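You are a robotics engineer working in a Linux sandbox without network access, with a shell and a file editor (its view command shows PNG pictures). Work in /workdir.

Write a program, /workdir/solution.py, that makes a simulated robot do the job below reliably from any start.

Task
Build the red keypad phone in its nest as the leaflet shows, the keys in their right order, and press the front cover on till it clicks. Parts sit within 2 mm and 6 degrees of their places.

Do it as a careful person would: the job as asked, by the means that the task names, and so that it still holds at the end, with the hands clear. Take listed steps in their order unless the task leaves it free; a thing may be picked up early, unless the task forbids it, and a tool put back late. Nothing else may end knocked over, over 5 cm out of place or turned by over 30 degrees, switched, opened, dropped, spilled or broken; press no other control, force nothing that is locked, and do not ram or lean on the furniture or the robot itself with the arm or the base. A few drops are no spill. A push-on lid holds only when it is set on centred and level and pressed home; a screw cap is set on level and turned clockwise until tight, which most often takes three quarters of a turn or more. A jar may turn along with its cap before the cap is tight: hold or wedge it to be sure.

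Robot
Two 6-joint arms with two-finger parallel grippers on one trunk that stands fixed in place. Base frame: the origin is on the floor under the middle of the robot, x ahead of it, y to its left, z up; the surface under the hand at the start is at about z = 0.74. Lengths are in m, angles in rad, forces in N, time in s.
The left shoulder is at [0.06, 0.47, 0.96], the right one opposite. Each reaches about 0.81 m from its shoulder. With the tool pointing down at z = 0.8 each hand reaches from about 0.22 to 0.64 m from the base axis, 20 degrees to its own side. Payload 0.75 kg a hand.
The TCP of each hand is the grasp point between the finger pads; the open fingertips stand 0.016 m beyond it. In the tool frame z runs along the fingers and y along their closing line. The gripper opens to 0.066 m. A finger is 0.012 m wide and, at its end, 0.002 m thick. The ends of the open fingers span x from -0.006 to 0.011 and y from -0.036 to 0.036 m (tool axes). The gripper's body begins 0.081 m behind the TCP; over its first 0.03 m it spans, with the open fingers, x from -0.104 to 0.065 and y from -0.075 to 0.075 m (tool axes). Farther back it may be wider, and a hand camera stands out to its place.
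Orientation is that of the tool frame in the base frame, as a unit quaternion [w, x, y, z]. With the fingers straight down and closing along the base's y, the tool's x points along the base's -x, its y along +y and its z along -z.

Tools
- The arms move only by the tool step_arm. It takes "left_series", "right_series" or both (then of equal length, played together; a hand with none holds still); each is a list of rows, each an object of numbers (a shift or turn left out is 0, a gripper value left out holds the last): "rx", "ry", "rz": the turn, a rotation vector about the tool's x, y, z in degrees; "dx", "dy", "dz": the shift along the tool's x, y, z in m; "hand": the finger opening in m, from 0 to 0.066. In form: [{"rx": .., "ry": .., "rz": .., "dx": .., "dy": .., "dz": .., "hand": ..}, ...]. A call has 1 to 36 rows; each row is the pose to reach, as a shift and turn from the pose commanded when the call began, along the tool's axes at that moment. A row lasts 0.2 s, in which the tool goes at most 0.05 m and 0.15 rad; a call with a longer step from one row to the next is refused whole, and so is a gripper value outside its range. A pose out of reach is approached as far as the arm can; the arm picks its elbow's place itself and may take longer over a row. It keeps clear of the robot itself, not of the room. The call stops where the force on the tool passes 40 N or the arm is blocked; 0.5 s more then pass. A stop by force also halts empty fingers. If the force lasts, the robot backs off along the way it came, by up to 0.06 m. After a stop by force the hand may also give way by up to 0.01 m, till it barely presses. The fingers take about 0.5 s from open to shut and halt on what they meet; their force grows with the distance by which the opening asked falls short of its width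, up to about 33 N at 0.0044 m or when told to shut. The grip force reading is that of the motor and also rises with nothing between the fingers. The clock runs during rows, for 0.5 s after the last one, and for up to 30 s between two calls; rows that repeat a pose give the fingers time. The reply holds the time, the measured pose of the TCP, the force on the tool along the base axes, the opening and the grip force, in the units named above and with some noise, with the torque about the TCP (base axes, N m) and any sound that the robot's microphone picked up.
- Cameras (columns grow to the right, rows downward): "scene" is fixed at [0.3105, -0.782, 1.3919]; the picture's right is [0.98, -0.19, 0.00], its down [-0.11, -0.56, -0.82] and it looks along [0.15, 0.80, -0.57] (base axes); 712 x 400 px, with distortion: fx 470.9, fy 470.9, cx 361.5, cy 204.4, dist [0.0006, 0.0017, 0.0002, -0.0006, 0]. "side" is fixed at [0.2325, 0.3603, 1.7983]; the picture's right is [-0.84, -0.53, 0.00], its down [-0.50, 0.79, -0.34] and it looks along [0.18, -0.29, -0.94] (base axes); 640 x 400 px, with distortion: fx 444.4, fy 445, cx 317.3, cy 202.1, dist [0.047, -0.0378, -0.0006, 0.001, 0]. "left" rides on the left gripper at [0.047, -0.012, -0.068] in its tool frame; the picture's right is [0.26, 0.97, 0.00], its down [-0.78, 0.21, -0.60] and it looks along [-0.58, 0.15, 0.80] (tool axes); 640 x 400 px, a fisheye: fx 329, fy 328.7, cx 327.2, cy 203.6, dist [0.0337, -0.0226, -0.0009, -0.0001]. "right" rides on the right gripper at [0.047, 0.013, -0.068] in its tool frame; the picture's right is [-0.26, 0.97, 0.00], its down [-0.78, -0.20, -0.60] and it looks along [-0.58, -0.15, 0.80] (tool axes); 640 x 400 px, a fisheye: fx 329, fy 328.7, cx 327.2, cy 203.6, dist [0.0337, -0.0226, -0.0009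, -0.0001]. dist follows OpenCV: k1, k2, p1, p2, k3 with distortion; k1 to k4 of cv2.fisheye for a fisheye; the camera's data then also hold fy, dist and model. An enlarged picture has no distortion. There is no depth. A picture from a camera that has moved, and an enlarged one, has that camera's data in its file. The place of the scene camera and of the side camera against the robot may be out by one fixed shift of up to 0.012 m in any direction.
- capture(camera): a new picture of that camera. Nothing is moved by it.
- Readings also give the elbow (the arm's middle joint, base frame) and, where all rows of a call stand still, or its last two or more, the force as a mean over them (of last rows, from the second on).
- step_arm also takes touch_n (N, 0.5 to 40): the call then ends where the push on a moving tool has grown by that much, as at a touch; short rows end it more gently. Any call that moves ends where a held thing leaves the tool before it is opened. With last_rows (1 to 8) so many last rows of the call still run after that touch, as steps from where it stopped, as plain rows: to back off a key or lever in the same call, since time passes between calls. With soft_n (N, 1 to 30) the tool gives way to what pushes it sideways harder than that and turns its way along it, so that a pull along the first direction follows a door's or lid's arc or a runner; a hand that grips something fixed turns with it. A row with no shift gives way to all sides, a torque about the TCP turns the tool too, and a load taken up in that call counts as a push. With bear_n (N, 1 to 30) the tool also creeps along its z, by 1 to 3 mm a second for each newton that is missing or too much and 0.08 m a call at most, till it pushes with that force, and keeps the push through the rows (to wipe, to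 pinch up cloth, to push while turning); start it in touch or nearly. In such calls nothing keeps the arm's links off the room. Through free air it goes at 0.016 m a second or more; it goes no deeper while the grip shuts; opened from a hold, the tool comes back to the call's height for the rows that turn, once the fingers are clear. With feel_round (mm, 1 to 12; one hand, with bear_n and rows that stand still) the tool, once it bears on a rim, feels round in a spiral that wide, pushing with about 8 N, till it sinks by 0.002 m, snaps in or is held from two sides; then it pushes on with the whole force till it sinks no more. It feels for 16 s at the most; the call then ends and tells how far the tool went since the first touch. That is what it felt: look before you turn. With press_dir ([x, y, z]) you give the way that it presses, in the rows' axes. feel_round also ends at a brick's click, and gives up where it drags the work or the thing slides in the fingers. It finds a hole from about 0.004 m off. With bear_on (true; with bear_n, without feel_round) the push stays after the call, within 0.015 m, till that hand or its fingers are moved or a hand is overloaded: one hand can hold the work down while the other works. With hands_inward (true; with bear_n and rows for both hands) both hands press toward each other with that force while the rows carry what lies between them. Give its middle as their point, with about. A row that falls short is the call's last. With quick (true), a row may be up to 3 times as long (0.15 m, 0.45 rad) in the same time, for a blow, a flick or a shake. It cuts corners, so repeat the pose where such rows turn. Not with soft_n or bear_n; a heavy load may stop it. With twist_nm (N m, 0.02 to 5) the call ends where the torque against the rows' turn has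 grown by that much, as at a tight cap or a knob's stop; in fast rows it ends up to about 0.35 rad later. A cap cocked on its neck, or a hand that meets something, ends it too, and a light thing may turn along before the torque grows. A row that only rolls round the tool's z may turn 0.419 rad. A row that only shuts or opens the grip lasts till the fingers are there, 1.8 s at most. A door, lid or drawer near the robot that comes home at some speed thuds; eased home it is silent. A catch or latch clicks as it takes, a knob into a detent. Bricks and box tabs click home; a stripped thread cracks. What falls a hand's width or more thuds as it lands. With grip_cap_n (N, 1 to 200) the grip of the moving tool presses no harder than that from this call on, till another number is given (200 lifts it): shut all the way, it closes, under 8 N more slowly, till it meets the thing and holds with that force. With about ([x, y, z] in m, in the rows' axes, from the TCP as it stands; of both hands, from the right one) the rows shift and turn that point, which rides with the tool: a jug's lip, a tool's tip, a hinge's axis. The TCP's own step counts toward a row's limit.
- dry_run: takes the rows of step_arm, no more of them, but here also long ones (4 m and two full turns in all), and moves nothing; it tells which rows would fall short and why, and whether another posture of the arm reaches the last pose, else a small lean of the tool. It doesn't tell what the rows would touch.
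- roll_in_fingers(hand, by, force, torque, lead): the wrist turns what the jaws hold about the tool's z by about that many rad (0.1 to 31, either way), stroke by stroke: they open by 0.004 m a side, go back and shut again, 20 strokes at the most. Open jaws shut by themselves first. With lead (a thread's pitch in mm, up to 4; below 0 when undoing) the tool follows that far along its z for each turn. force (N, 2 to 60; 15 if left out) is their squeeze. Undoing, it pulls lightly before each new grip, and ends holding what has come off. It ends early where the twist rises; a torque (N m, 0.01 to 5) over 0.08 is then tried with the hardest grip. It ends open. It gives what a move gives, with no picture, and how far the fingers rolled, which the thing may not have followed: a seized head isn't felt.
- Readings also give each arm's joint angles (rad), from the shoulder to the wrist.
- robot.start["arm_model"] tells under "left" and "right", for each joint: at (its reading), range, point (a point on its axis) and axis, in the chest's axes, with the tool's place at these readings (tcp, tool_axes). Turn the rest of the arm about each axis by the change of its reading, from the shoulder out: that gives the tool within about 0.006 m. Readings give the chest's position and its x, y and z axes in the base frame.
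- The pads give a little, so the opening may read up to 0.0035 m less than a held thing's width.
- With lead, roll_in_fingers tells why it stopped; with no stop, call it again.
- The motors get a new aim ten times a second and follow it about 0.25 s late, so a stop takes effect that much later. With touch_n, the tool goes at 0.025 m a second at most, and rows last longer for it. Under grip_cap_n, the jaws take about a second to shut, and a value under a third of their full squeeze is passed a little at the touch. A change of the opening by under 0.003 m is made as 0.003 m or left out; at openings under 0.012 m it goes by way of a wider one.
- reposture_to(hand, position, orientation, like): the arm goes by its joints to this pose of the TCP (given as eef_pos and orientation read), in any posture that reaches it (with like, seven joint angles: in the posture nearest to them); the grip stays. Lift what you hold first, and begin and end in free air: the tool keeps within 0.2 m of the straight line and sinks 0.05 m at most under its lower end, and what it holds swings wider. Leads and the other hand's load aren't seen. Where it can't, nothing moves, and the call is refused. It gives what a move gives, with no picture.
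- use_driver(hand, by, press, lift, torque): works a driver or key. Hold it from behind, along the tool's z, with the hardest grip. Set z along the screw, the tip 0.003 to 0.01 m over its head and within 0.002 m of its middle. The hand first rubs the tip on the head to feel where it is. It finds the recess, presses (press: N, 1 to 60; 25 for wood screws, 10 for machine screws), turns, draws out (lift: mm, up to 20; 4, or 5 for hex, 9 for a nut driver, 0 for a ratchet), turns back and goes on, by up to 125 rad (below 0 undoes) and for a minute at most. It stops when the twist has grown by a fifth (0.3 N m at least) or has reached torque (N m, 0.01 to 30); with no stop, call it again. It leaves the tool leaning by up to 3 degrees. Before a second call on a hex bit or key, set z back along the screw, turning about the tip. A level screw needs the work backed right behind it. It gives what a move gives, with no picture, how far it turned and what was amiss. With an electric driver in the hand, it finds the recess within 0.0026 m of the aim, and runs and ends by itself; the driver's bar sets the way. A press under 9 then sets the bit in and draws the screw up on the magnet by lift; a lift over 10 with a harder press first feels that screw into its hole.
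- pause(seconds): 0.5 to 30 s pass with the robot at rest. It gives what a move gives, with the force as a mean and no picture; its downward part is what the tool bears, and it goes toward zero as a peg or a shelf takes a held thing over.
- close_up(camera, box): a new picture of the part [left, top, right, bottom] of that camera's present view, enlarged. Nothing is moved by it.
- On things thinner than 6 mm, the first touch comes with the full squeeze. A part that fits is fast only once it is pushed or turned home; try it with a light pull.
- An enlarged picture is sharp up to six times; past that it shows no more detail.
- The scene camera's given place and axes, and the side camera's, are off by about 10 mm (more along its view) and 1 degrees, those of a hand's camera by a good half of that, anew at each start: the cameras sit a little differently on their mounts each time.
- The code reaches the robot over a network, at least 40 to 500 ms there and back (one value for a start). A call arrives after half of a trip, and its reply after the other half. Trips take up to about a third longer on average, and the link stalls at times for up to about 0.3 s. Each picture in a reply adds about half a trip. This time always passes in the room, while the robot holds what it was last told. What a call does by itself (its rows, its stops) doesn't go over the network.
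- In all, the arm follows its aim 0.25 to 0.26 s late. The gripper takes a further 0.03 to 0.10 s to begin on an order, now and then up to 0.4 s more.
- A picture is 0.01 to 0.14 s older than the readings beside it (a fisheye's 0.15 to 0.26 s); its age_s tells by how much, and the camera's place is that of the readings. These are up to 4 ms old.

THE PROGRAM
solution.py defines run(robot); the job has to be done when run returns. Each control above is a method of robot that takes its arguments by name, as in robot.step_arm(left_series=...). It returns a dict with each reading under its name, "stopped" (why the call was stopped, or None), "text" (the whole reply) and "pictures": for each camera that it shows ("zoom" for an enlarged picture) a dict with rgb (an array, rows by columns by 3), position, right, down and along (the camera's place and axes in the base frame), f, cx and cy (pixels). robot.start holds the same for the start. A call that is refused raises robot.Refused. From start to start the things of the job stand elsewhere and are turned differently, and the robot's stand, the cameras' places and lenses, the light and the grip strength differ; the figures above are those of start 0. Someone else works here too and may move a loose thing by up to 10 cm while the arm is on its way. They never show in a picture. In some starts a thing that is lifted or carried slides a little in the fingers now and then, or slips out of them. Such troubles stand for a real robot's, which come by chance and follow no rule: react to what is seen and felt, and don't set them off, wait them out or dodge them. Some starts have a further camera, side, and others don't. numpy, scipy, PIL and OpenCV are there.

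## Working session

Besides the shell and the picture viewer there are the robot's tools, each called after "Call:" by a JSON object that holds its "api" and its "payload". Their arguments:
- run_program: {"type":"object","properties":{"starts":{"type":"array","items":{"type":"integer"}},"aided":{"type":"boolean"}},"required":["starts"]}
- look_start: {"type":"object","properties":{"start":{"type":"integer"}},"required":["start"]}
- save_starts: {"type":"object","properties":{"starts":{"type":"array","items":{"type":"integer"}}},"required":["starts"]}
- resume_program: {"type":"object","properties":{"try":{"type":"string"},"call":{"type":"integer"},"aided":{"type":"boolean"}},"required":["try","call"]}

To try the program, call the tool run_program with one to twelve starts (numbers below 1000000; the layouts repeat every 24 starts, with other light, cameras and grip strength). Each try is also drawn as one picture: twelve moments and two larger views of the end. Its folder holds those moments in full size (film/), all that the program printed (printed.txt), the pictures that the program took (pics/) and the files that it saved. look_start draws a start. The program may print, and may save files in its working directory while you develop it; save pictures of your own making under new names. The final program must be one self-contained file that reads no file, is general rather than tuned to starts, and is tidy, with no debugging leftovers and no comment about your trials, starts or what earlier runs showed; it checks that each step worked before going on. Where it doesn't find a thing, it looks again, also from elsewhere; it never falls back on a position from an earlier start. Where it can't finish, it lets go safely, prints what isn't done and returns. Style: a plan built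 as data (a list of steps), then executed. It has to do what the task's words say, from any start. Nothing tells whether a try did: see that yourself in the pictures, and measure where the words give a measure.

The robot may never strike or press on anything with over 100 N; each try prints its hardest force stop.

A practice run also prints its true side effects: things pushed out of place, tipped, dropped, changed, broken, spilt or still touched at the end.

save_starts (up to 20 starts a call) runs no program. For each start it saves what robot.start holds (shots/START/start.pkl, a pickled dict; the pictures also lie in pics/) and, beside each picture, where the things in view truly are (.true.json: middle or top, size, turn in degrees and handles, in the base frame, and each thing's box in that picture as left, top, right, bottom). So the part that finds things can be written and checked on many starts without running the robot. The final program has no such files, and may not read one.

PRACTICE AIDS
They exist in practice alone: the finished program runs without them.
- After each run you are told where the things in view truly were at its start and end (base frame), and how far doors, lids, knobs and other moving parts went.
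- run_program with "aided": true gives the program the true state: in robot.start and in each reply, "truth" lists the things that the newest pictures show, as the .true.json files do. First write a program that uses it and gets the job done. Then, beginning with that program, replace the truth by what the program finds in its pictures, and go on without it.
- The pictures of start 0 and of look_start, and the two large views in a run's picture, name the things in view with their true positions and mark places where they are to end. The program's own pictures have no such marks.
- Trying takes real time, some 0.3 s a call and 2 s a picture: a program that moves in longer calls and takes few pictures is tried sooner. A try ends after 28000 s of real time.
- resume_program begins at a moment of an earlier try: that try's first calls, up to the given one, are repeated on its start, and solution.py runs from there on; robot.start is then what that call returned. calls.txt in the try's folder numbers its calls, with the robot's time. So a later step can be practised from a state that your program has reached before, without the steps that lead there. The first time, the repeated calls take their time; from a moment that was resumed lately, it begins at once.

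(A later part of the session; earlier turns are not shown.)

```bash
cd /workdir; cat src/5_finding.py; cat src/2_models.py
```

```text
# ---------------------------------------------------------------- finding parts

DIGIT_ROWS = tuple(name for name in SHAPES if name.startswith("row "))
SYMMETRY = {"motor": 360, "speaker": 2, "earpiece": 2}
LEAST_SCORE = 0.42
LEAST_LIKENESS = {"back shell": 0.35, "key frame": 0.25, "motor": 0.55, "display": 0.3}
TINY, SMALL, MIDDLING = 0.015, 0.025, 0.035


def family_of(name):
    """The parts that look like this one but for their print."""
    return {other: SHAPES[other] for other in (DIGIT_ROWS if name in DIGIT_ROWS else [name])}


def faces_of(name):
    """The faces that a part is looked for with on top: a small one may have fallen any way."""
    return list(FACES) if SHAPES[name].radius < MIDDLING else ["top"]


def face_up(place):
    return max(FACES, key=lambda face: place[2, :3] @ FACES[face][2])


def resting(shape, rotation, spot):
    """The pose of a shape that is turned so and touches a surface at this spot."""
    corners = (shape.corners - shape.middle) @ rotation.T
    return pose(rotation, spot - UP * corners[:, 2].min() - rotation @ shape.middle)


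def middle_of(name, estimate):
    return carry(estimate.pose, SHAPES[name].middle)


def squared_up(name, estimate, like):
    """Of the poses in which a symmetric part looks the same, the one that is turned most like another."""
    step = 2 * np.pi / SYMMETRY.get(name, 1)
    spin = about_z(np.round(yaw_of(inverse(estimate.pose) @ like) / step) * step)
    both = np.kron(np.eye(2), spin)
    return Estimate(estimate.pose @ pose(spin), both.T @ estimate.covariance @ both, estimate.score)


def shows_top(picture, estimate):
    return unit(carry(inverse(estimate.pose), picture.camera[:3, 3]))[2] > 0.35


def conviction(picture, name, estimate):
    """How well a picture bears out a part, from 0 to 1."""
    shape = SHAPES[name]
    if estimate.score < LEAST_SCORE:
        return 0.0
    if shows_top(picture, estimate):
        alike, least = likeness(picture, shape, estimate.pose), LEAST_LIKENESS.get(name, 0.65)
    elif shape.radius > SMALL and abs(estimate.pose[2, 2]) < 0.3:
        alike, least = likeness(picture, shape, estimate.pose), 0.7
    else:
        alike, least = standing_out(picture, shape, estimate.pose), max(0.5, 0.33 / estimate.score)
    return estimate.score * alike if alike > least else 0.0


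def rests_near(name, estimate, height):
    return -0.014 < carry(estimate.pose, SHAPES[name].corners)[:, 2].min() - height < 0.035


def sightings_in(pictures, family, face, height, allowed, behind):
    """The convincing sightings of a family's members, as (conviction, name, estimate)."""
    shape = next(iter(family.values()))
    guesses = [(guess, picture) for picture in pictures
               for guess in search(picture, shape, face, height + 0.004, allowed, 2 + len(family), behind)]
    sightings = []
    for guess, picture in sorted(guesses, key=lambda pair: -pair[0].score)[:6 + 5 * len(family)]:
        name, seen = recognise(picture, family, guess, behind)
        if rests_near(name, seen, height) and allowed(middle_of(name, seen)):
            sightings.append((conviction(picture, name, seen), name, seen))
    return [sighting for sighting in sightings if sighting[0] > 0]


def find_parts(pictures, names, known, table, phone=()):
    """For each of the named parts that the pictures seem to show, where it may be, the likeliest place first.

    The nest is searched too if it is given, as a list of one (shape, pose) pair.
    """
    found = {}
    for upright, name in itertools.product((True, False), sorted(names, key=lambda name: -SHAPES[name].radius)):
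        if name in found:
            continue
        others = {**known, **{other: places[0] for other, places in found.items() if face_up(places[0].pose) == "top"}}
        taken = [(SHAPES[other], seen.pose) for other, seen in others.items()]
        allowed = table.may_hold(SHAPES[name], taken, bool(phone))
        family = family_of(name) if upright else {name: SHAPES[name]}
        sightings = [sighting for face in faces_of(name) if (face == "top") == upright
                     for sighting in sightings_in(pictures, family, face, table.height, allowed, phone)]
        for _, member, seen in sorted(sightings, key=lambda sighting: -sighting[0]):
            if member in names and all(np.linalg.norm((seen.pose - other.pose)[:2, 3]) > 0.015
                                       for other in found.get(member, ())):
                found.setdefault(member, []).append(seen)
    return found


def tilted_variants(name, guess):
    """A guess, and for a small part the same one leaning steeply to each side."""
    middle = SHAPES[name].middle
    axes = [guess.pose[:3, :3].T @ axis for axis in (guess.pose[:3, 0], np.cross(UP, guess.pose[:3, 0]))]
    leans = [turn(axis * angle) for axis in axes for angle in (-45 * DEG, 45 * DEG) if SHAPES[name].radius < SMALL]
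    return [guess] + [Estimate(guess.pose @ turned_about(middle, lean), spread(3 * MM, 15 * DEG)) for lean in leans]


def in_both(pictures, name, guess, behind):
    """A part as two pictures from different sides show it: (conviction, name, estimate)."""
    first, second = pictures
    name, seen = recognise(first, family_of(name), guess, behind)
    if seen.score < LEAST_SCORE:
        return 0.0, name, seen
    shape, ray = SHAPES[name], unit(seen.pose[:3, 3] - first.camera[:3, 3])
    other = max((fit(second, shape, Estimate(shifted(seen.pose, ray * depth * MM), spread(4 * MM, 6 * DEG)), behind)
                 for depth in ((0, -4, 4) if shape.radius < SMALL else (0,))), key=lambda estimate: estimate.score)
    both = fused(seen, other)
    near = Estimate(both.pose, spread(0.5 * MM, DEG))
    checks = [(picture, fit(picture, shape, near, behind)) for picture in pictures]
    (least, poorer), (most, better) = sorted(((conviction(check[0], name, check[1]), check) for check in checks),
                                             key=lambda pair: pair[0])
    one_will_do = shows_top(*better) and poorer[1].score > 0.6 * LEAST_SCORE
    return max(least, one_will_do * most / 2), name, both


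def study(pictures, name, guess, height, behind=()):
    """The best account of what lies near a guess, from two close pictures."""
    centre, shape = middle_of(name, guess), SHAPES[name]
    ground, orders = max(centre[2] - shape.middle[2], height), (pictures, pictures[::-1])

    def best_of(guesses, order):
        return max([best] + [in_both(order, name, each, behind) for each in guesses], key=lambda account: account[0])

    best = 0.0, name, guess
    for order in orders:
        best = best_of([guess], order)
    for face, order in itertools.product(faces_of(name), orders):
        if best[0] > 0.4 and tilt_of(best[2].pose) < 35 * DEG:
            break
        for other in search(order[0], shape, face, ground, lambda points: np.hypot(*(points - centre).T[:2]) < 0.025,
                            1, behind):
            best = best_of(tilted_variants(name, other), order)
    for order in orders if shape.radius < TINY and best[0] < 0.2 else ():
        best = best_of([Estimate(resting(shape, about_z(yaw) @ FACES[face], np.append(centre[:2], ground)),
                                 spread(3 * MM, 15 * DEG))
                        for face in ("near side", "foot") for yaw in np.arange(0, 180, 30) * DEG], order)
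    return best


# ---------------------------------------------------------------- shapes (given in mm)

COLOURS = {"mat": (66, 150, 153), "white": (228, 226, 212), "dark": (52, 52, 54), "red": (185, 48, 52),
           "green": (52, 130, 72), "blue": (62, 105, 200), "yellow": (232, 180, 60),
           "grey": (170, 170, 165), "navy": (35, 48, 66)}
CORNERS = ((1, 1), (-1, 1), (-1, -1), (1, -1))
WALL_SHADE = 0.62


def rect(width, length, x=0.0, y=0.0, radius=0.0):
    arc = np.linspace(0, 1, 5) if radius else [0]
    return np.array([(x + a * (width / 2 - radius) + radius * np.cos((k + t) * np.pi / 2),
                      y + b * (length / 2 - radius) + radius * np.sin((k + t) * np.pi / 2))
                     for k, (a, b) in enumerate(CORNERS) for t in arc])


def span(x0, x1, y0, y1):
    return rect(abs(x1 - x0), abs(y1 - y0), (x0 + x1) / 2, (y0 + y1) / 2)


def disc(diameter, x=0.0, y=0.0, count=16):
    angles = np.arange(count) * 2 * np.pi / count
    return np.column_stack([x + diameter / 2 * np.cos(angles), y + diameter / 2 * np.sin(angles)])


def oval(x, y, half_width, half_height):
    ring = disc(2, count=14) * (half_width, half_height) + (x, y)
    return np.vstack([ring, ring[:1]]).ravel()


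def stroke(numbers, width):
    """The outline of a pen stroke through x, y, x, y, ..."""
    line = np.reshape(numbers, (-1, 2))
    along = np.gradient(line, axis=0)
    across = along[:, ::-1] * (1, -1) / np.linalg.norm(along, axis=1, keepdims=True) * width / 2
    return np.vstack([line + across, (line - across)[::-1]])


@dataclass
class Slab:
    """An outline drawn up from one height to another, tapering if it has another outline on top."""
    colour: str
    bottom: float
    top: float
    outline: np.ndarray
    holes: tuple = ()
    top_outline: np.ndarray = None
    shade: float = 1.0
    trust: float = 1.0

    def rings(self, height):
        outline = self.outline
        if self.top_outline is not None:
            outline = outline + (self.top_outline - outline) * (height - self.bottom) / (self.top - self.bottom)
        loops = [outline] + [hole[::-1] for hole in self.holes]
        return [np.column_stack([loop, np.full(len(loop), height)]) * MM for loop in loops]


def print_on(colour, height, outline, **options):
    return Slab(colour, height, height, np.array(outline, float), **options)


def guides(colour, bottom, top, x, y, width, length, arm, chamfer, shade=1.0):
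    """The four chamfered corners of a pocket."""
    slabs, thick = [], 1.6
    for a, b in CORNERS:
        def block(x0, x1, y0, y1):
            return span(x + a * (width / 2 + x0), x + a * (width / 2 + x1),
                        y + b * (length / 2 + y0), y + b * (length / 2 + y1))
        slabs += [Slab(colour, bottom, top, block(0, thick, -arm, thick), (),
                       block(chamfer, thick, -arm, thick), shade),
                  Slab(colour, bottom, top, block(-arm, 0, 0, thick), (), block(-arm, 0, chamfer, thick), shade)]
    return slabs


class Shape:
    """A stack of slabs, as faces to paint and edges to look for. Its origin is the middle of its foot."""

    def __init__(self, size, slabs, lettered=False):
        self.size, self.slabs, self.lettered = np.array(size) * MM, slabs, lettered
        self.middle = UP * self.size[2] / 2
        self.radius = np.linalg.norm(self.size) / 2
        self.corners = np.array(list(itertools.product((-0.5, 0.5), (-0.5, 0.5), (0, 1)))) * self.size
        self.colours = np.array([np.array(COLOURS[slab.colour]) * slab.shade * shade
                                 for slab in slabs for shade in (1, WALL_SHADE)], np.float32)
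        levels = sorted({height for slab in slabs for height in (slab.bottom, slab.top)})
        self.caps = [(slab.rings(slab.bottom), slab.rings(slab.top)) for slab in slabs]
        pieces, whole = [], []
        for index, slab in enumerate(slabs):
            cuts = [height for height in levels if slab.bottom <= height <= slab.top]
            pieces += [(index, quad) for low, high in zip(cuts, cuts[1:]) for quad in self.quads(slab, low, high)]
            whole += [(index, quad) for quad in self.quads(slab, slab.bottom, slab.top)]
        self.piece_slab, self.pieces = map(np.array, zip(*pieces))
        self.wall_slab, self.walls = map(np.array, zip(*whole))
        lengths = [len(ring) for rings, _ in self.caps for ring in rings]
        self.previous_wall = np.concatenate([np.roll(np.arange(end - length, end), 1)
                                             for end, length in zip(np.cumsum(lengths), lengths)])
        self.wall_trust = np.array([slab.trust for slab in slabs])[self.wall_slab]

    @staticmethod
    def quads(slab, low, high):
        return [quad for below, above in zip(slab.rings(low), slab.rings(high))
                for quad in np.stack([below, np.roll(below, -1, 0), np.roll(above, -1, 0), above], axis=1)]


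def assembled(things):
    """One shape of (shape, position in mm) pairs, with the size of the first."""
    slabs = []
    for shape, (x, y, z) in things:
        def moved(outline):
            return None if outline is None else outline + (x, y)

        slabs += [Slab(slab.colour, round(slab.bottom + z, 2), round(slab.top + z, 2), moved(slab.outline),
                       tuple(map(moved, slab.holes)), moved(slab.top_outline), slab.shade, slab.trust)
                  for slab in shape.slabs]
    return Shape(things[0][0].size / MM, slabs)


NEST_TOP, SHELL_FLOOR, SHELL_RIM, BOARD_SEAT, BOARD_TOP = 8.3, 1.3, 5.7, 7.1, 1.2
PINS = ((18, 54), (-18, 54), (21, -56), (-21, -56))


def nest_shape():
    top, tall = NEST_TOP, NEST_TOP + 5
    slabs = [Slab("white", 0, top, rect(100, 170.2, radius=1.5)),
             print_on("yellow", top, [(-9.9, 70.5), (9.9, 70.5), (0, 83.1)]),
             Slab("white", top, tall, span(-28.1, 28.1, -62.5, -68.4), (), span(-28.1, 28.1, -64.9, -68.4))]
    for a, b in CORNERS:
        slabs += [Slab("grey", top, top + 2.2, disc(8, a * 42.3, b * 76.4)),
                  print_on("dark", top + 2.2, disc(2.7, a * 42.3, b * 76.4, 12)),
                  Slab("white", top, tall, span(a * 28.1, a * 34.3, b * 46.7, b * 68.4), (),
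                       span(a * 30.6, a * 34.3, b * 46.7, b * 68.4))]
    slabs += [Slab("white", top, tall, span(a * 12.2, a * 28.1, 62.5, 68.4), (), span(a * 12.2, a * 28.1, 64.9, 68.4))
              for a in (1, -1)]
    return Shape((100, 170, top), slabs)


def shell_shape():
    floor, inside = SHELL_FLOOR, rect(53.05, 121.3, radius=4.4)
    slabs = [Slab("red", 0, floor, inside, shade=0.8, trust=0),
             Slab("red", 0, SHELL_RIM, rect(56.3, 124.65, radius=6), (inside,)),
             Slab("red", 2, SHELL_RIM, span(-7, 7, 62.3, 65.7))]
    for a in (-1, 0, 1):
        slabs += [Slab("yellow", floor, 4.6, rect(2, 2, a * 6, 8.8)),
                  print_on("red", floor, rect(14.8, 1, -10.5, 34 + a * 3.5), shade=0.4)]
    for x, y in PINS:
        slabs += [Slab("red", floor, BOARD_SEAT, disc(5.1, x, y), shade=0.9),
                  Slab("red", BOARD_SEAT, 9.9, disc(2.4, x, y, 10), trust=0.5),
                  Slab("red", 9.9, 12, disc(2.4, x, y, 10), (), disc(0.6, x, y, 10), trust=0)]
    for pocket in ((0, -18, 34.7, 50.7, 6), (-10.5, 34, 20.7, 14.7, 4), (14.5, 34, 10.7, 10.7, 4)):
        slabs += guides("red", floor, 4, *pocket, chamfer=1, shade=0.9)
    return Shape((56, 124, SHELL_RIM), slabs)


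def cover_shape():
    outline, inside = rect(56, 124.1, radius=6), rect(52.8, 120.8, radius=4.4)
    keys, lens, window = span(-21.8, 21.8, -52, 3.8), span(-22, 22, 11, 45), span(-20.2, 20.2, 15.1, 43)
    return Shape((56, 124, 8), [
        Slab("red", 0, 7.6, outline, (inside,), trust=0.35),
        Slab("dark", 0, 7.6, inside, (inside * 0.99,), trust=0),
        Slab("red", 7.6, 8, outline, (keys, window), rect(55.4, 123.5, radius=5.7), trust=0.35),
        print_on("red", 8, span(-24, 24, -54.5, 5.5), holes=(keys,)),
        print_on("dark", 8, span(-24.3, 24.2, 6.7, 46.5), holes=(lens,)),
        print_on("dark", 8, lens, holes=(window,), trust=0.3),
        *(print_on("dark", 8, rect(11.3, 0.9, 0, 52.3 + a * 1.8)) for a in (-1, 0, 1))])


def battery_shape():
    return Shape((34, 50, 5.5), [
        Slab("dark", 0, 5.5, rect(34, 50, radius=1.6)),
        print_on("white", 5.5, span(-16.4, 16.4, -24.45, 18)),
        print_on("blue", 5.5, span(-16.4, 16.4, -10.1, -2.6)),
        print_on("grey", 5.5, span(-10.3, 10.5, -20.5, -13.6), shade=0.8, trust=0),
        *(print_on("yellow", 5.5, rect(4.2, 4.6, a * 6.1, 21.8)) for a in (-1, 0, 1))])


def board_shape():
    top = BOARD_TOP
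    return Shape((50, 118, top), [
        Slab("green", 0, top, rect(50.5, 118.9, radius=3.8), tuple(disc(2.9, x, y, 10) for x, y in PINS)),
        print_on("white", top, span(-23.45, 23.45, -52.1, 4.1)),
        print_on("yellow", top, span(-8, 8, 9, 12.5)),
        *(print_on("grey", top, disc(5.5, a * 14, -2 - b * 11)) for a in (-1, 0, 1) for b in range(5)),
        *guides("white", top, 3.2, 0, 27, 42.7, 34.7, 6, 0.7),
        *guides("white", top, 3.2, 0, 52.4, 14.7, 6.7, 2.5, 0.7)])


def display_shape():
    return Shape((42, 34, 3.5), [
        Slab("white", 0, 3.5, rect(41.75, 33.75, radius=0.6)),
        print_on("navy", 3.5, span(-19.35, 19.35, -10.85, 15.4)),
        print_on("yellow", 3.5, span(-8.45, 8.45, -16.45, -12.3))])


def frame_shape():
    return Shape((49, 64, 2.4), [
        Slab("dark", 0, 2.4, span(-24.65, 24.65, -32, -24.15), (disc(3.2, 21, -29, 12), disc(3.2, -21, -29, 12)),
             shade=1.3),
        *(Slab("dark", 0, 2.4, span(a * 20.85, a * 24.65, -24.15, 32), (), span(a * 22, a * 24.65, -24.15, 32), 1.2)
          for a in (1, -1)),
        *(Slab("dark", 0, 2.4, rect(41.8, 1.05, 0, -13.57 + 11.02 * k)) for k in range(4)),
        Slab("dark", 0, 2.4, span(-20.9, 20.9, 29.95, 32))])


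SIX = (1.3, 1.5, 0.85, 2.2, 0.1, 2.4, -0.95, 1.9, -1.45, 0.5, -1.45, -0.9, -1, -2.1, 0, -2.48,
       1, -2.1, 1.4, -1, 1.05, -0.1, 0.1, 0.28, -1, -0.2)
HANDSET = (1.55, [(-3.7, -1.65, -2.65, 0.75), (-2.9, 0.88, 2.9, 0.88), (2.65, 0.75, 3.7, -1.65)])
GLYPHS = {  # the pen's width and its strokes
    "1": (1.0, [(0.1, 2.8, 0.1, -2.5), (-1.85, -2.45, 2, -2.45), (-1.85, 1.45, -0.1, 2.45)]),
    "2": (1.0, [(-1.45, 1.15, -1.05, 2.05, 0, 2.35, 1, 2.05, 1.3, 1.2, 0.85, 0.25, -0.9, -1.25, -1.55, -2.3),
                (-2.05, -2.42, 1.92, -2.42)]),
    "3": (1.0, [(-1.45, 1.25, -1, 2.1, 0, 2.35, 1, 2.05, 1.25, 1.2, 0.8, 0.3, -0.65, 0),
                (0, 0, 1.05, -0.45, 1.42, -1.3, 1.05, -2.15, 0, -2.47, -1.05, -2.15, -1.5, -1.3)]),
    "4": (0.95, [(0.87, 2.8, 0.87, -2.85), (-2.25, -1.28, 2.15, -1.28), (-1.8, -1.1, 0.6, 2.6)]),
    "5": (1.0, [(1.7, 2.38, -1.35, 2.38), (-1.2, 2.8, -1.4, -0.35),
                (-1.1, -0.1, 0.2, 0.42, 1.15, 0, 1.48, -1, 1.05, -2.05, 0, -2.43, -1, -2.15, -1.5, -1.45)]),
    "6": (1.0, [SIX]),
    "7": (1.05, [(-2, 2.3, 1.88, 2.3), (1.45, 2.1, 0.3, 0.3, -0.4, -1.4, -0.6, -2.85)]),
    "8": (1.0, [oval(0, 1.28, 1.3, 1.12), oval(0, -1.2, 1.47, 1.25)]),
    "9": (1.0, [-np.array(SIX) - 0.04]),
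    "0": (1.0, [oval(-0.07, 0, 1.45, 2.45)]),
    "*": (0.7, [(-0.07, -0.75, -0.07 + 1.55 * np.sin(k * 72 * DEG), -0.75 + 1.55 * np.cos(k * 72 * DEG))
                for k in range(5)]),
    "#": (0.58, [(-1.55, -2.85, -0.35, 2.75), (0.35, -2.85, 1.55, 2.75),
                 (-1.95, 0.88, 2.15, 0.88), (-2.15, -1.08, 1.98, -1.08)]),
    "call": HANDSET,
    "OK": (0.8, [oval(-2.05, 0, 1.65, 1.73), (0.93, 2, 0.93, -2.08), (1.2, -0.5, 3.7, 2), (2.1, 0.1, 3.8, -2.08)]),
    "end": HANDSET}
KEY_GROUNDS = {"call": "green", "OK": "dark", "end": "red"}


def row_shape(keys):
    top = 6.2
    slabs = [Slab("white", 0, 3, rect(41, 9, radius=1.2))]
    for x, key in zip((-14, 0, 14), keys):
        slabs.append(Slab("white", 3, top, rect(13, 9, x, 0, 1.5)))
        if key in KEY_GROUNDS:
            slabs.append(print_on(KEY_GROUNDS[key], top, rect(11.6, 7.55, x, 0, 0.8), shade=1.25))
        width, strokes = GLYPHS[key]
        slabs += [print_on("white" if key in KEY_GROUNDS else "dark", top, stroke(line, width) + (x, 0), trust=0.7)
                  for line in strokes]
    return Shape((41, 9, top), slabs, lettered=keys[0] not in KEY_GROUNDS)


def capped_shape(size, colour, outline, cap_colour, cap, trust=1.0):
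    return Shape(size, [Slab(colour, 0, size[2], outline, trust=trust), print_on(cap_colour, size[2], cap)])


UNSEEN_TIP = 1.2


def finger_section(back, side, opening, margin=0.0):
    """A finger's cross-section, so many mm behind its visible end, in the tool's x and y."""
    inner, middle = opening / MM / 2 - 0.2, TIP[0] / MM
    return span(middle - 5 - 0.368 * back - margin, middle + 5 + 0.199 * back + margin,
                side * (inner + 0.103 * back - margin), side * (inner + 1.45 + 0.448 * back + margin))


def fingers_shape(opening, near, far, margin=0.0):
    """Both fingers in the tool's frame, between two distances behind their visible ends."""
    tip = TIP[2] / MM - UNSEEN_TIP
    return Shape((30, 60, 30), [
        Slab("dark", tip - far, tip - near + margin, finger_section(far, side, opening, margin), (),
             finger_section(near, side, opening, margin), 0.8) for side in (1, -1)])


NEST = nest_shape()
SHAPES = {
    "back shell": shell_shape(),
    "motor": capped_shape((10, 10, 5), "white", disc(9.6, count=24), "blue", disc(7.56, count=24), 0.25),
    "speaker": capped_shape((20, 14, 5), "dark", rect(19.65, 13.8, radius=3), "white", rect(15.1, 9, radius=3)),
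    "battery": battery_shape(),
    "board": board_shape(),
    "earpiece": capped_shape((14, 6, 3.5), "dark", rect(13.6, 5.7, radius=1), "yellow", rect(12.7, 4.9, radius=0.6)),
    "display": display_shape(),
    "key frame": frame_shape(),
    "call row": row_shape(("call", "OK", "end")),
    "row 123": row_shape("123"),
    "row 456": row_shape("456"),
    "row 789": row_shape("789"),
    "row *0#": row_shape("*0#"),
    "front cover": cover_shape()}
```

```bash
cd /workdir/dev; export OMP_NUM_THREADS=1 OPENBLAS_NUM_THREADS=1; cat m1.py; cat mp.py; cat hook.py; python m1.py motor | head -60
```

```text
import glob,re,sys
for f in sorted(glob.glob('../runs/0[34]*/log.txt')):
    L=open(f).read().split('\n'); on=False; held=grip=ph=st=None
    for l in L:
        if '=====' in l: on=sys.argv[1] in l
        if not on: continue
        if 'grip 0.0' in l: grip=l.split('->')[1].strip()
        if 'as held' in l: held=re.sub(r'\s+',' ',l.split('as held')[1]); ph=None
        if 'phone pic' in l: ph=l.split('part off')[1].split('h')[0]
        if 'settle' in l: st=l.split('settle')[1]
        if 'inspect' in l and held and ph and '>seat' in held:
            m=re.search(r'\|y\S+ t(\S+)\]',l); o=re.search(r'off \(([^|]*)',l)
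            t=float(m.group(1))
            if t>8 or len(sys.argv)>2: print(f.split('/')[2],'t%.0f'%t,o and o.group(1),'|',grip,'|',re.search(r'lean.*?\]',held).group(0),held.split('room')[-1][:5],'|',ph.split('|')[0],re.sub(r'\s+',' ',st))
            held=None
# mp.py cols size run:pic ... (pic negative = plain; suffix z = zoom on estimate)
from lib import *
cols,size=int(sys.argv[1]),int(sys.argv[2]); ims=[];lab=[]
for a in sys.argv[3:]:
    run,ks=a.split(':'); get,M=pics(run); S=pickle.load(open('/workdir/runs/%s/seen.pkl'%run,'rb'))
    for k in ks.split(','):
        i=abs(int(k.rstrip('z'))); p=get(i); sc=[(SHAPES.get(n,NEST),q) for j,n,q in S if j==i or (j==i+1 and M[i]['by']=='look' and M[i+1]['by']=='look')][-1:]
        sc=sc or ([(SHAPES.get(n,NEST),q) for j,n,q in S if j<i][-1:] if k[-1]=='z' else [])
        if k[-1]=='z':
            c=p.pixels(carry(sc[0][1],sc[0][0].middle)); r=int(p.scale_at(sc[0][1][:3,3])*(sc[0][0].radius*1.1+0.006)); z=size/2/r
            p=Picture(cv2.warpAffine(p.rgb,np.array([[z,0,size/2-z*c[0]],[0,z,size/2-z*c[1]]]),(size,size),flags=cv2.INTER_CUBIC),p.focal*z,(p.centre-c)*z+size/2,p.camera,p.hiding)
        if k[0]=='-': sc=[]
        if not sc: p.hiding=()
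        ims.append(draw(p,sc,size)); lab.append('%s %d %s'%(run.split('start')[1],i,M[i]['by']))
sheet(ims,cols,lab)


# ---- dev hooks
import pickle,os,time,traceback,sys,copy
np.set_printoptions(linewidth=220,suppress=True,precision=1)
META=[]; SEEN=[]; LOGF=open('log.txt','w'); G=dict(calls=0,t=0,truth={},sounds=[])
TRUE={'red back shell':'back shell','white battery':'battery','ringer speaker':'speaker','vibration motor':'motor','motor':'motor','earpiece':'earpiece','keypad board':'board','key frame':'key frame','small display':'display','red front cover':'front cover','call key row':'call row','key row one to three':'row 123','key row four to six':'row 456','key row seven to nine':'row 789','star key row':'row *0#'}
def log(*a): print('%4d %6.1f'%(G['calls'],G['t']),*a,file=LOGF,flush=True)
def dump(name,x): pickle.dump(x,open(name,'wb'))
def P(p): return '[%.1f %.1f %.1f|y%.1f t%.1f]'%(*(p[:3,3]*1e3),yaw_of(p)/DEG,tilt_of(p)/DEG)
def D(a,b):
    d=difference(a,b); return '(%.2f %.2f %.2f|%.1f %.1f %.1f)'%(*(d[:3]*1e3),*(d[3:]/DEG))
class Proxy:
    def __init__(s,r): s.r=r; s.start=r.start; s.Refused=r.Refused
    def __getattr__(s,n):
        f=getattr(s.r,n)
        def g(**k):
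            x=f(**k); G['calls']+=1; G['t']=x.get('time',G['t'])
            if x.get('truth'): G['truth']=x['truth']
            extra={a:b for a,b in x.items() if 'joints allow' not in a and 'cx and cy' not in a and not a.startswith(('left_','right_','chest')) and a not in('time','text','pictures','truth','stopped','stops so far')}
            if extra or x.get('stopped'): log('   !!',n,x.get('stopped'),str(extra)[:300])
            return x
        return g
def truth(name):
    T=G['truth']
    for t in (T if isinstance(T,list) else []):
        if TRUE.get(t.get('name'))==name: return 'T[%.0f %.0f %.0f|y%.0f t%.0f]'%(t['centre'][0]*1e3,t['centre'][1]*1e3,t['foot_top_z'][0]*1e3,t['yaw'],t['tilt'])
_photo=Arm.photo
def photo(self,*a,**k):
    p=_photo(self,*a,**k); p.number=len(META); G['pic']=p.number
    META.append(dict(side=self.side,focal=p.focal,centre=p.centre,camera=p.camera,read=self.read_joints,opening=self.opening,tool=self.tool,time=self.reply['time'],by=sys._getframe(1).f_code.co_name,truth=G['truth']))
    dump('meta.pkl',META); return p
Arm.photo=photo
def wrap(cls,name,after=None,before=None):
    f=getattr(cls,name)
    def g(self,*a,**k):
        if before: before(self,*a,**k)
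        c,t=G['calls'],time.process_time()
        try: r=f(self,*a,**k)
        except Trouble as e:
            if not getattr(e,'told',0): log('  TROUBLE in',name,type(e).__name__,e,'pic',G.get('pic')); e.told=1
            raise
        G['n'],G['cpu']=G['calls']-c,time.process_time()-t
        if after: after(self,r,*a,**k)
        return r
    setattr(cls,name,g)
def note(name,p): SEEN.append((G.get('pic'),name,p)); dump('seen.pkl',SEEN)
def mv(m):
    h=m.grasp.hold
    return '%s%s%s c%.1f w%.0f o%.0f lean%.0f tip%s'%(m.arm.side[0],'L' if m.grasp.ledge else '' if m.grasp.square is None else '~','>seat' if m.to_seat else '>'+face_up(m.target),m.cost,m.grasp.width*1e3,m.opening*1e3,np.degrees(np.arcsin(h[2,0])),carry(h,TIP)*1e3)+' tool tilt %.0f'%(180-tilt_of(m.target@h)/DEG)+' '+P(m.target)
def cal_after(w,r,side):
    c=w.calibration; n=c.numbers; k=12*list(w.arms).index(side)
    log('cal',side,'off',n[k:k+6]/DEG,'mount',n[k+6:k+9]*1e3,n[k+9:k+12]/DEG,'nest',P(c.nest),'res',np.sqrt((c.misses(n)[30:].reshape(-1,6)**2).mean(1)))
wrap(Workplace,'calibrate',cal_after)
wrap(Workplace,'survey',lambda w,r:log('survey pic',G['pic'],'cpu %.0f missing'%G['cpu'],[n for n in SEATS if n not in w.loose and n not in w.seated]))
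def insp(w,r,name,guess):
    s=w.loose[name][0] if r else guess
    note(name,s.pose); log(' inspect',name,r,'pic',G['pic'],P(s.pose),'%.2f'%s.score,'off '+D(w.seat_of(name),s.pose)+' ps %.2f %.2f'%(G['ps'],G['ss']) if np.linalg.norm((w.seat_of(name)-s.pose)[:3,3])<0.03 else '','cpu %.1f'%G['cpu'],truth(name))
wrap(Workplace,'inspect',insp)
wrap(Workplace,'look_round',lambda w,r,name,c:log(' look_round',name,len(r)))
wrap(Planner,'best_move',lambda s,r,*a:log(' plan',mv(r) if r.arm else 'none>drag c99 w0 o0 lean0 tip[0 0 0]','cpu %.1f'%G['cpu']))
wrap(Planner,'move_as_held',lambda s,r,*a:log(' as held',mv(r),'room %.1f'%(s.finger_room(r.grasp,shifted(r.target,UP*s.rise*r.to_seat))*1e3)))
def sight(h,r,g): note(h.name,r.pose); log('  see pic',G['pic'],P(r.pose),'%.2f'%r.score,'d',D(g.pose,r.pose),truth(h.name) or '')
wrap(Handling,'sight',sight)
def mh(h,r,pic,holds,slips,*x):
    p=h.arm.tool@h.held.pose; G['hd']=np.abs(difference(holds[0],h.held.pose)/np.repeat([0.1*MM,0.2*DEG],3)).max()>1 and 'MOVED'+D(holds[0],h.held.pose) or ''
    if not x: note(h.name,p); log('  see pic',G['pic'],P(p),'%.2f'%h.held.score,'d',D(holds[0],h.held.pose),truth(h.name) or '')
wrap(Handling,'measure_hold',mh)
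def sup(h,r):
    s=h.place.seat_of(h.name); p=h.arm.tool@h.held.pose; note(h.name,p); log('  phone pic',G['pic'],D(s,r@s),'%.2f %.2f'%(G.get('ps',0),G.get('ss',0)),'part off',D(r@s,p),'h%.2f'%h.held.score,G['hd'],truth(h.name) or '')
wrap(Handling,'sight_phone',sup)
_fit=fit
def fit(pic,shape,*a,**k):
    r=_fit(pic,shape,*a,**k)
    if shape.size[1]>0.16: G['ps']=r.score; G['ss']=0
    elif a and a[0].covariance is SUPPORT_DOUBT: G['ss']=r.score
    return r
_rev=Workplace.review
def review(w,*a):
    b=set(w.seated); _rev(w,*a)
    if b-set(w.seated): log(' STRUCK OFF',b-set(w.seated))
Workplace.review=review
wrap(Arm,'settle',lambda a,r,*x,**k:log('  settle n',G['n'],'miss',r*np.repeat([1e3,1/DEG],3)))
wrap(Arm,'land',lambda a,r,g,p,*x:log('  land short %.1f'%(r*1e3),'miss',a.miss(g,p.mean(0))*np.repeat([1e3,1/DEG],3),'q',a.joints[1:3]/DEG))
wrap(Arm,'grip',lambda a,r,o,*x,**k:log('  grip %.1f -> %.1f'%(o*1e3,a.opening*1e3),'F',a.reply[a.side+'_grasp_force']))
for n in('pick','put_on_table','put_in_seat','recover'): wrap(Handling,n,None,lambda h,*a,n=n:log(' >',n))
wrap(Handling,'advance');wrap(Handling,'move')
wrap(Arm,'push',lambda a,r,j,p,f:log('  push',np.round(f,1),'F',a.reply[a.side+'_force'],'sunk',a.miss(tool_at(a.side,j),p)*np.repeat([1e3,1/DEG],3),'clicks',a.clicks))
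wrap(Workplace,'note_seated',lambda w,r,n:log(' SEATED',n))
_carry_out=carry_out
def save_state(place,tag):
    keep=[(a,a.robot) for a in place.arms.values()]; over=place.overviews; place.overviews=[]
    for a,_ in keep: a.robot=None
    def plain(o):
        if isinstance(o,np.ndarray): return o
        if isinstance(o,dict): return {k:plain(v) for k,v in o.items()}
        if isinstance(o,(list,tuple)): return type(o)(plain(v) for v in o)
        if isinstance(o,Arm): return ('ARM',o.side)
        if isinstance(o,Estimate): return ('EST',o.pose,o.covariance,o.score)
        return o
    t=place.table; c=place.calibration
    S=dict(calls=G['calls'],place={k:plain(v) for k,v in vars(place).items() if k not in('table','arms','calibration','robot','phone')},
      table=dict(height=t.height,bare=np.packbits(t.bare),seen=np.packbits(t.seen),leaflet=t.leaflet[::4,::4]),cal={k:plain(v) for k,v in vars(c).items() if k!='arms'},
      arms={s:{k:v for k,v in vars(a).items() if k not in('robot','table','lens','reply')} for s,a in place.arms.items()},lens={s:{k:v for k,v in a.lens.items() if k!='rgb'} for s,a in place.arms.items()})
    dump('state_%s.pkl'%tag,S); place.overviews=over
    for a,r in keep: a.robot=r
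def load_state(robot,path):
    S=pickle.load(open(path,'rb')); G['calls']=S['calls']
    robot.start=dict(robot.start); robot.start['pictures']={s:dict(l,rgb=np.zeros((400,640,3),np.uint8)) for s,l in S['lens'].items()}
    if 'left_eef_pos' not in robot.start or 'right_eef_pos' not in robot.start: robot.start.update({k:v for k,v in robot.pause(seconds=0.5).items() if k!='pictures'})
    w=Workplace(robot)
    def back(o):
        if isinstance(o,tuple) and len(o) and isinstance(o[0],str) and o[0]=='ARM': return w.arms[o[1]]
        if isinstance(o,tuple) and len(o) and isinstance(o[0],str) and o[0]=='EST': return Estimate(*o[1:])
        if isinstance(o,dict): return {k:back(v) for k,v in o.items()}
        if isinstance(o,(list,tuple)): return type(o)(back(v) for v in o)
        return o
    vars(w).update(back(S['place'])); vars(w.calibration).update(back(S['cal']))
    for s,a in w.arms.items(): vars(a).update(S['arms'][s])
    w.seated=list(w.seated)
    t=w.table; t.height=S['table']['height']
    for k in('bare','seen'): setattr(t,k,np.unpackbits(S['table'][k])[:t.bare.size].reshape(t.bare.shape)>0)
    t.once_bare=t.bare.copy(); t.leaflet=np.repeat(np.repeat(S['table']['leaflet'],4,0),4,1); t.nest=t.footprint(NEST,w.nest); t.furnish(w.loose_things())
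    return w
def carry_out(place,step):
    k=PLAN.index(step)
    if k>=G.get('last',99): raise Trouble('last')
    if k!=G.get('k'):
        if not os.path.exists('state_%d.pkl'%k): save_state(place,k)
        log('=====',k,step.part,'(resume at call %d)'%G['calls']); G['k']=k
    _carry_out(place,step)
_run=run
def run(robot):
    try: _run(Proxy(robot))
    except Exception: log(traceback.format_exc()); print(traceback.format_exc()[-600:])
    log('END cpu %.0f'%time.process_time())
CALLF=open('calls.log','w')
_play=Arm.play
def play(self,aims,opening=None,**k):
    try: _play(self,aims,opening,**k)
    finally:
        r=self.reply; print('%4d %6.1f %s %-8s n%d'%(G['calls'],G['t'],self.side[0],sys._getframe(1).f_code.co_name,len(aims)),'aim',np.round(aims[-1]/DEG,2).tolist(),'r-a',np.round((self.read_joints-aims[-1])/DEG,2).tolist(),'tip',np.round(carry(self.tool,TIP)*1e3,1).tolist(),'F',r[self.side+'_force'],file=CALLF,flush=True)
        if G.get('text'): print(r['text'],file=CALLF)
Arm.play=play
def resume(path,last=99):
    def run(robot):
        robot=Proxy(robot)
        try:
            w=load_state(robot,'/workdir/runs/'+path)
            G['last']=last; work(w)
        except Trouble as e: log('STOP',e)
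        except Exception: log(traceback.format_exc()); print(traceback.format_exc()[-300:])
        log('END cpu %.0f'%time.process_time())
    return run
033_start13 t12 -0.55 -1.58 0.81 | 8.7 F 17.5 | lean30 tip[1.5 1. 4.2]  2.2 |  (0.27 -0.21 2.76  n 3 miss [ 0.2 0.4 0.5 -0.1 -0.1 -0.2]
033_start21 t13 2.09 -2.06 0.57 | 8.8 F 17.7 | lean35 tip[0.9 0.6 5.4]  3.0 |  (-0.83 -0.16 4.12  n 6 miss [ 0. -0.2 0.8 -0. 0. -0.2]
037_start33 t8 1.62 1.40 1.19 | 8.6 F 20.3 | lean35 tip[2.2 1.5 5.8]  3.4 |  (-0.32 0.50 2.60  n 4 miss [ 0.1 0.1 0.2 -0.1 -0.1 0.2]
040_start36 t92 -0.09 0.44 5.40 | 8.7 F 19.7 | lean40 tip[1.5 1. 4.9]  2.1 |  (-0.89 1.15 4.60  n 8 miss [ 0. -0. -0.1 0.1 -0.1 -0. ]
040_start42 t15 -0.14 -2.28 0.87 | 8.7 F 17.9 | lean24 tip[1.7 1.2 2.5]  2.4 |  (0.33 0.66 5.06  n 1 miss [-0.3 0.2 -0.5 0.1 -0. -0.2]
040_start46 t92 0.66 0.57 5.32 | 8.6 F 21.3 | lean40 tip[1. 0.4 4.4]  1.5 |  (0.22 0.29 4.32  n 1 miss [-0.2 0.3 -0.2 0.2 0. -0.2]
```

```bash
cd /workdir/dev; python m1.py motor all | grep -E '^(037|040|033)' | cut -c1-150 | head -60; grep -n -A28 '===== 1 motor' ../runs/040_start36/log.txt | cut -c1-190 | head -40
```

```text
033_start12 t2 0.47 -0.34 -0.34 | 8.7 F 20.4 | lean40 tip[1.9 1.3 4.9]  2.1 |  (-0.23 0.04 4.10  n 13 miss [-0.5 -0.1 -0.7 0.1 0.1 -0. ]
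033_start13 t12 -0.55 -1.58 0.81 | 8.7 F 17.5 | lean30 tip[1.5 1. 4.2]  2.2 |  (0.27 -0.21 2.76  n 3 miss [ 0.2 0.4 0.5 -0.1 -0.1 -0.2]
033_start14 t2 -0.16 -0.40 -0.23 | 8.8 F 18.3 | lean35 tip[1.9 1.3 5.1]  2.7 |  (-0.02 0.08 4.85  n 1 miss [ 0.2 -0.1 -0.6 -0. 0.1 0.1]
033_start15 t2 -0.26 0.01 -0.18 | 8.7 F 18.9 | lean35 tip[2.7 1.7 5.8]  3.3 |  (0.17 -0.53 2.89  n 3 miss [ 0.4 0.2 0.6 -0.1 -0.1 0.1]
033_start16 t2 -0.39 -0.37 -0.15 | 8.6 F 20.5 | lean35 tip[0.9 0.7 4.3]  1.8 |  (-0.03 -0.13 2.50  n 5 miss [ 0.2 -0.1 0.3 -0.2 0. -0. ]
033_start17 t2 0.43 -0.02 -0.34 | 8.7 F 20.5 | lean25 tip[0.8 0.6 4. ]  2.5 |  (-0.09 0.35 3.63  n 7 miss [-0.2 0.4 -0.2 -0.1 0.1 0. ]
033_start18 t2 0.49 -0.63 -0.35 | 8.8 F 19.7 | lean35 tip[0.6 0.5 2.9]  0.5 |  (0.60 0.01 4.06  n 8 miss [-0.4 -0.2 0.2 0.1 0.3 -0. ]
033_start19 t2 -0.09 0.37 -0.34 | 9.0 F 13.0 | lean40 tip[1.6 0.9 4.4]  1.6 |  (-0.04 -0.17 3.52  n 1 miss [-0. 0.1 0.1 0. 0.1 -0.1]
033_start20 t1 0.02 0.37 -0.34 | 8.9 F 18.5 | lean40 tip[1.2 1. 4.5]  1.7 |  (0.69 0.41 5.16  n 10 miss [ 0. -0.5 -0.2 -0.3 -0. -0.1]
033_start21 t13 2.09 -2.06 0.57 | 8.8 F 17.7 | lean35 tip[0.9 0.6 5.4]  3.0 |  (-0.83 -0.16 4.12  n 6 miss [ 0. -0.2 0.8 -0. 0. -0.2]
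033_start21 t2 -0.01 -0.72 -0.32 | 9.7 F 14.3 | lean40 tip[0.4 1.8 5. ]  2.1 |  (-0.34 0.41 3.50  n 6 miss [ 0.1 -0.1 0.4 -0.1 -0.1 0.2]
033_start22 t2 -0.20 -0.31 -0.30 | 8.8 F 12.6 | lean35 tip[0.9 0.7 4.8]  2.4 |  (0.23 0.42 3.69  n 5 miss [ 0.1 -0.5 0.8 0. -0.1 0. ]
033_start23 t1 0.43 -0.33 -0.34 | 8.6 F 19.1 | lean40 tip[1.1 0.8 4.5]  1.7 |  (-0.29 -0.81 2.92  n 7 miss [ 0.2 -0.2 0. -0. 0. -0. ]
037_start24 t2 -0.62 0.02 -0.31 | 8.6 F 18.3 | lean30 tip[0.1 0.3 3.4]  1.4 |  (0.30 0.82 4.26  n 4 miss [ 0.3 -0.4 0.3 -0.1 0. 0. ]
037_start25 t2 0.04 -0.23 -0.25 | 8.6 F 20.6 | lean35 tip[0.9 0.6 4.3]  1.9 |  (0.21 0.51 4.46  n 6 miss [-0.1 0.4 0.4 0.1 0. -0.1]
037_start26 t2 -0.68 0.09 -0.38 | 8.7 F 18.9 | lean35 tip[1.2 0.9 4.9]  2.5 |  (0.50 0.74 5.60  n 6 miss [-0.3 0.4 -0.5 -0.1 0.2 0.1]
037_start27 t2 -0.48 -0.44 -0.16 | 8.7 F 20.3 | lean40 tip[1.1 1. 5.1]  2.2 |  (-0.15 -0.13 3.73  n 1 miss [ 0. 0.2 -0.4 -0.3 0.1 0.1]
037_start28 t2 -0.39 0.09 -0.24 | 8.8 F 20.0 | lean25 tip[1.2 0.8 2.9]  1.4 |  (-0.24 0.07 3.06  n 16 miss [ 0.5 -0.2 -0.1 0.1 -0.1 0. ]
037_start29 t3 -0.38 -0.52 -0.34 | 8.7 F 20.8 | lean20 tip[0.5 0.5 3.1]  2.1 |  (0.02 -0.23 4.42  n 1 miss [ 0.1 0. -0.1 0.2 -0.1 -0.2]
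037_start30 t2 0.20 0.29 -0.29 | 8.8 F 18.7 | lean36 tip[1.2 0.9 5.4]  3.0 |  (-0.57 0.53 3.92  n 1 miss [-0.4 -0.5 -0.2 -0. 0.2 -0. ]
037_start31 t1 0.17 -0.14 -0.24 | 8.5 F 20.1 | lean35 tip[1.6 1.1 4.8]  2.4 |  (0.46 0.29 4.10  n 9 miss [-0.4 -0.1 -0.4 0.1 0. 0.1]
037_start32 t3 0.30 -0.38 -0.35 | 8.7 F 16.9 | lean40 tip[0.4 2.4 5. ]  2.2 |  (-0.59 -0.60 3.63  n 9 miss [-0.3 -0.2 0.8 -0.1 0.2 0.2]
037_start33 t8 1.62 1.40 1.19 | 8.6 F 20.3 | lean35 tip[2.2 1.5 5.8]  3.4 |  (-0.32 0.50 2.60  n 4 miss [ 0.1 0.1 0.2 -0.1 -0.1 0.2]
037_start34 t2 -0.22 0.42 -0.27 | 8.9 F 19.4 | lean40 tip[1.6 1.1 4.6]  1.7 |  (-0.36 0.16 3.11  n 6 miss [-0.1 0.5 0.3 0.1 -0.1 -0.1]
037_start35 t2 -0.21 0.28 -0.28 | 8.7 F 18.2 | lean25 tip[1. 0.8 3.2]  1.7 |  (-0.13 0.15 4.01  n 1 miss [-0.3 0.1 -0.3 -0.1 0.1 -0. ]
040_start185 t2 -0.32 -0.53 -0.28 | 8.7 F 19.3 | lean26 tip[-0.1 0.3 3.1]  1.5 |  (-0.56 -0.21 3.41  n 1 miss [ 0.2 -0.5 0.5 -0. -0.1 -0.1]
040_start36 t92 -0.09 0.44 5.40 | 8.7 F 19.7 | lean40 tip[1.5 1. 4.9]  2.1 |  (-0.89 1.15 4.60  n 8 miss [ 0. -0. -0.1 0.1 -0.1 -0. ]
040_start37 t2 -0.75 -0.07 -0.30 | 8.7 F 16.9 | lean31 tip[0.7 0.7 4.7]  2.6 |  (0.14 0.21 3.62  n 3 miss [ 0.4 0.3 0.2 -0. -0.2 0.1]
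040_start38 t2 -0.44 0.31 -0.31 | 8.6 F 20.8 | lean35 tip[1.5 1.1 4.9]  2.5 |  (-0.44 -0.56 2.05  n 5 miss [-0.1 -0.5 0.3 -0.1 0. -0.1]
040_start39 t2 -0.17 0.06 -0.22 | 8.7 F 20.5 | lean35 tip[0.3 0.5 3.9]  1.5 |  (-0.35 0.64 4.77  n 27 miss [-0.1 0.6 -0.9 0.2 -0. 0.1]
040_start40 t2 0.22 0.50 -0.23 | 8.7 F 20.8 | lean35 tip[-0.4 0.1 3.1]  0.6 |  (0.94 -0.68 3.28  n 8 miss [-0.3 -0.2 -0.7 0.1 0.2 0.1]
040_start42 t15 -0.14 -2.28 0.87 | 8.7 F 17.9 | lean24 tip[1.7 1.2 2.5]  2.4 |  (0.33 0.66 5.06  n 1 miss [-0.3 0.2 -0.5 0.1 -0. -0.2]
040_start43 t1 -0.05 -0.57 -0.37 | 8.9 F 16.3 | lean35 tip[2.1 1.3 4.9]  2.4 |  (-0.03 0.17 4.05  n 1 miss [-0.1 -0. -0.2 -0.1 0.4 -0.1]
040_start44 t2 -0.55 0.22 -0.27 | 9.2 F 20.7 | lean40 tip[0.8 0.8 4.3]  1.5 |  (0.96 -0.61 2.70  n 3 miss [ 0.3 0.1 0.5 -0.1 -0. 0.1]
040_start45 t2 -0.44 -0.42 -0.33 | 8.8 F 20.0 | lean35 tip[2.2 1.4 5.4]  3.0 |  (0.27 0.33 2.83  n 6 miss [-0.4 0.4 -0.8 -0.2 0.2 -0. ]
040_start46 t92 0.66 0.57 5.32 | 8.6 F 21.3 | lean40 tip[1. 0.4 4.4]  1.5 |  (0.22 0.29 4.32  n 1 miss [-0.2 0.3 -0.2 0.2 0. -0.2]
040_start47 t2 0.40 -0.38 -0.22 | 8.6 F 18.4 | lean40 tip[1.8 1.2 4.7]  1.9 |  (-0.43 -0.29 4.02  n 3 miss [-0.4 -0.5 -0.3 -0.1 0.1 -0.1]
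26: 184  325.5 ===== 1 motor (resume at call 184)
27- 190  338.3  inspect motor True pic 52 [495.0 276.4 751.2|y-90.2 t1.2] 0.55  cpu 3.9 None
28- 190  338.3  plan l>seat c5.0 w10 o20 lean40 tip[1.4 0.8 4.5] tool tilt 40 [572.9 5.6 751.2|y-90.6 t0.1] cpu 2.1
29- 190  338.3  > pick
30- 193  347.9   see pic 53 [495.2 276.5 751.1|y-90.4 t1.1] 0.84 d (-0.05 0.22 -0.15|-0.1 -0.1 -0.2) 
31- 194  349.9   settle n 0 miss [-0.6 -1.1 -2.6 -0.1  0.3 -0.2]
32- 195  351.1   settle n 0 miss [-0.2 -0.4 -0.5 -0.2  0.2  0.1]
33- 196  352.8   grip 0.0 -> 8.7 F 19.7
34- 199  356.2   see pic 54 [495.0 275.8 781.5|y-90.4 t0.9] 0.79 d (0.40 0.10 0.08|-0.0 0.1 0.0) 
35- 199  356.2  as held l>seat c1.4 w10 o66 lean40 tip[1.5 1.  4.9] tool tilt 40 [572.9 5.6 751.2|y-90.6 t0.1] room 2.1
36- 199  356.2  > put_in_seat
37- 203  363.1   phone pic 55 (-0.66 -0.26 0.62|-0.2 -0.2 0.1) 0.74 0.69 part off (0.05 0.60 9.76|0.3 0.2 0.0) h0.88 MOVED(-0.17 0.01 -0.10|-0.0 -0.0 0.0) 
38- 207  367.4   settle n 3 miss [ 0.5 -0.4  0.5  0.1 -0.1 -0. ]
39- 209  368.5   phone pic 56 (-0.71 -0.20 0.67|-0.1 -0.2 -0.0) 0.72 0.67 part off (-0.89 1.15 4.60|-0.0 0.2 0.3) h0.87  
40- 217  375.7   settle n 8 miss [ 0.  -0.  -0.1  0.1 -0.1 -0. ]
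41- 218  376.8   grip 14.0 -> 13.6 F 0.0
42- 226  386.0  inspect motor True pic 58 [573.3 5.7 756.6|y-23.9 t92.2] 0.36 off (-0.09 0.44 5.40|-83.3 -50.2 54.8) ps 0.71 0.70 cpu 6.8 None
43- 226  386.0  plan l~>top c23.2 w5 o22 lean2 tip[ 1.1 -3.5  2.5] tool tilt 40 [350.0 21.3 742.6|y180.0 t30.0] cpu 6.4
44- 226  386.0  > pick
45- 229  403.9   TROUBLE in sight Lost the motor is not where it was pic 59
46- 229  403.9  > recover
47- 237  413.6  inspect motor True pic 61 [573.3 5.7 756.6|y-23.3 t92.1] 0.38 off (-0.10 0.46 5.38|-83.0 -50.7 55.1) ps 0.72 0.71 cpu 6.4 None
48- 237  413.6  plan l~>top c23.1 w5 o22 lean2 tip[ 1.1 -3.5  2.5] tool tilt 40 [350.0 21.3 742.6|y180.0 t30.0] cpu 6.2
49- 237  413.6  > pick
50- 240  430.5   see pic 62 [573.3 5.7 756.6|y-23.3 t92.1] 0.38 d (0.00 0.00 0.00|0.0 0.0 0.0) 
51- 242  432.9   settle n 1 miss [-0.9 -0.2 -1.4  0.   0.6 -0.3]
52- 263  451.1   settle n 20 miss [-0.3  0.9 -1.8  0.3  0.4 -0.3]
53- 264  453.2   grip 0.0 -> 3.7 F 13.3
54- 267  455.8   see pic 63 [574.9 8.8 784.4|y-23.4 t91.8] 0.00 d (-0.00 -0.00 -0.00|0.0 0.0 0.0) 
```

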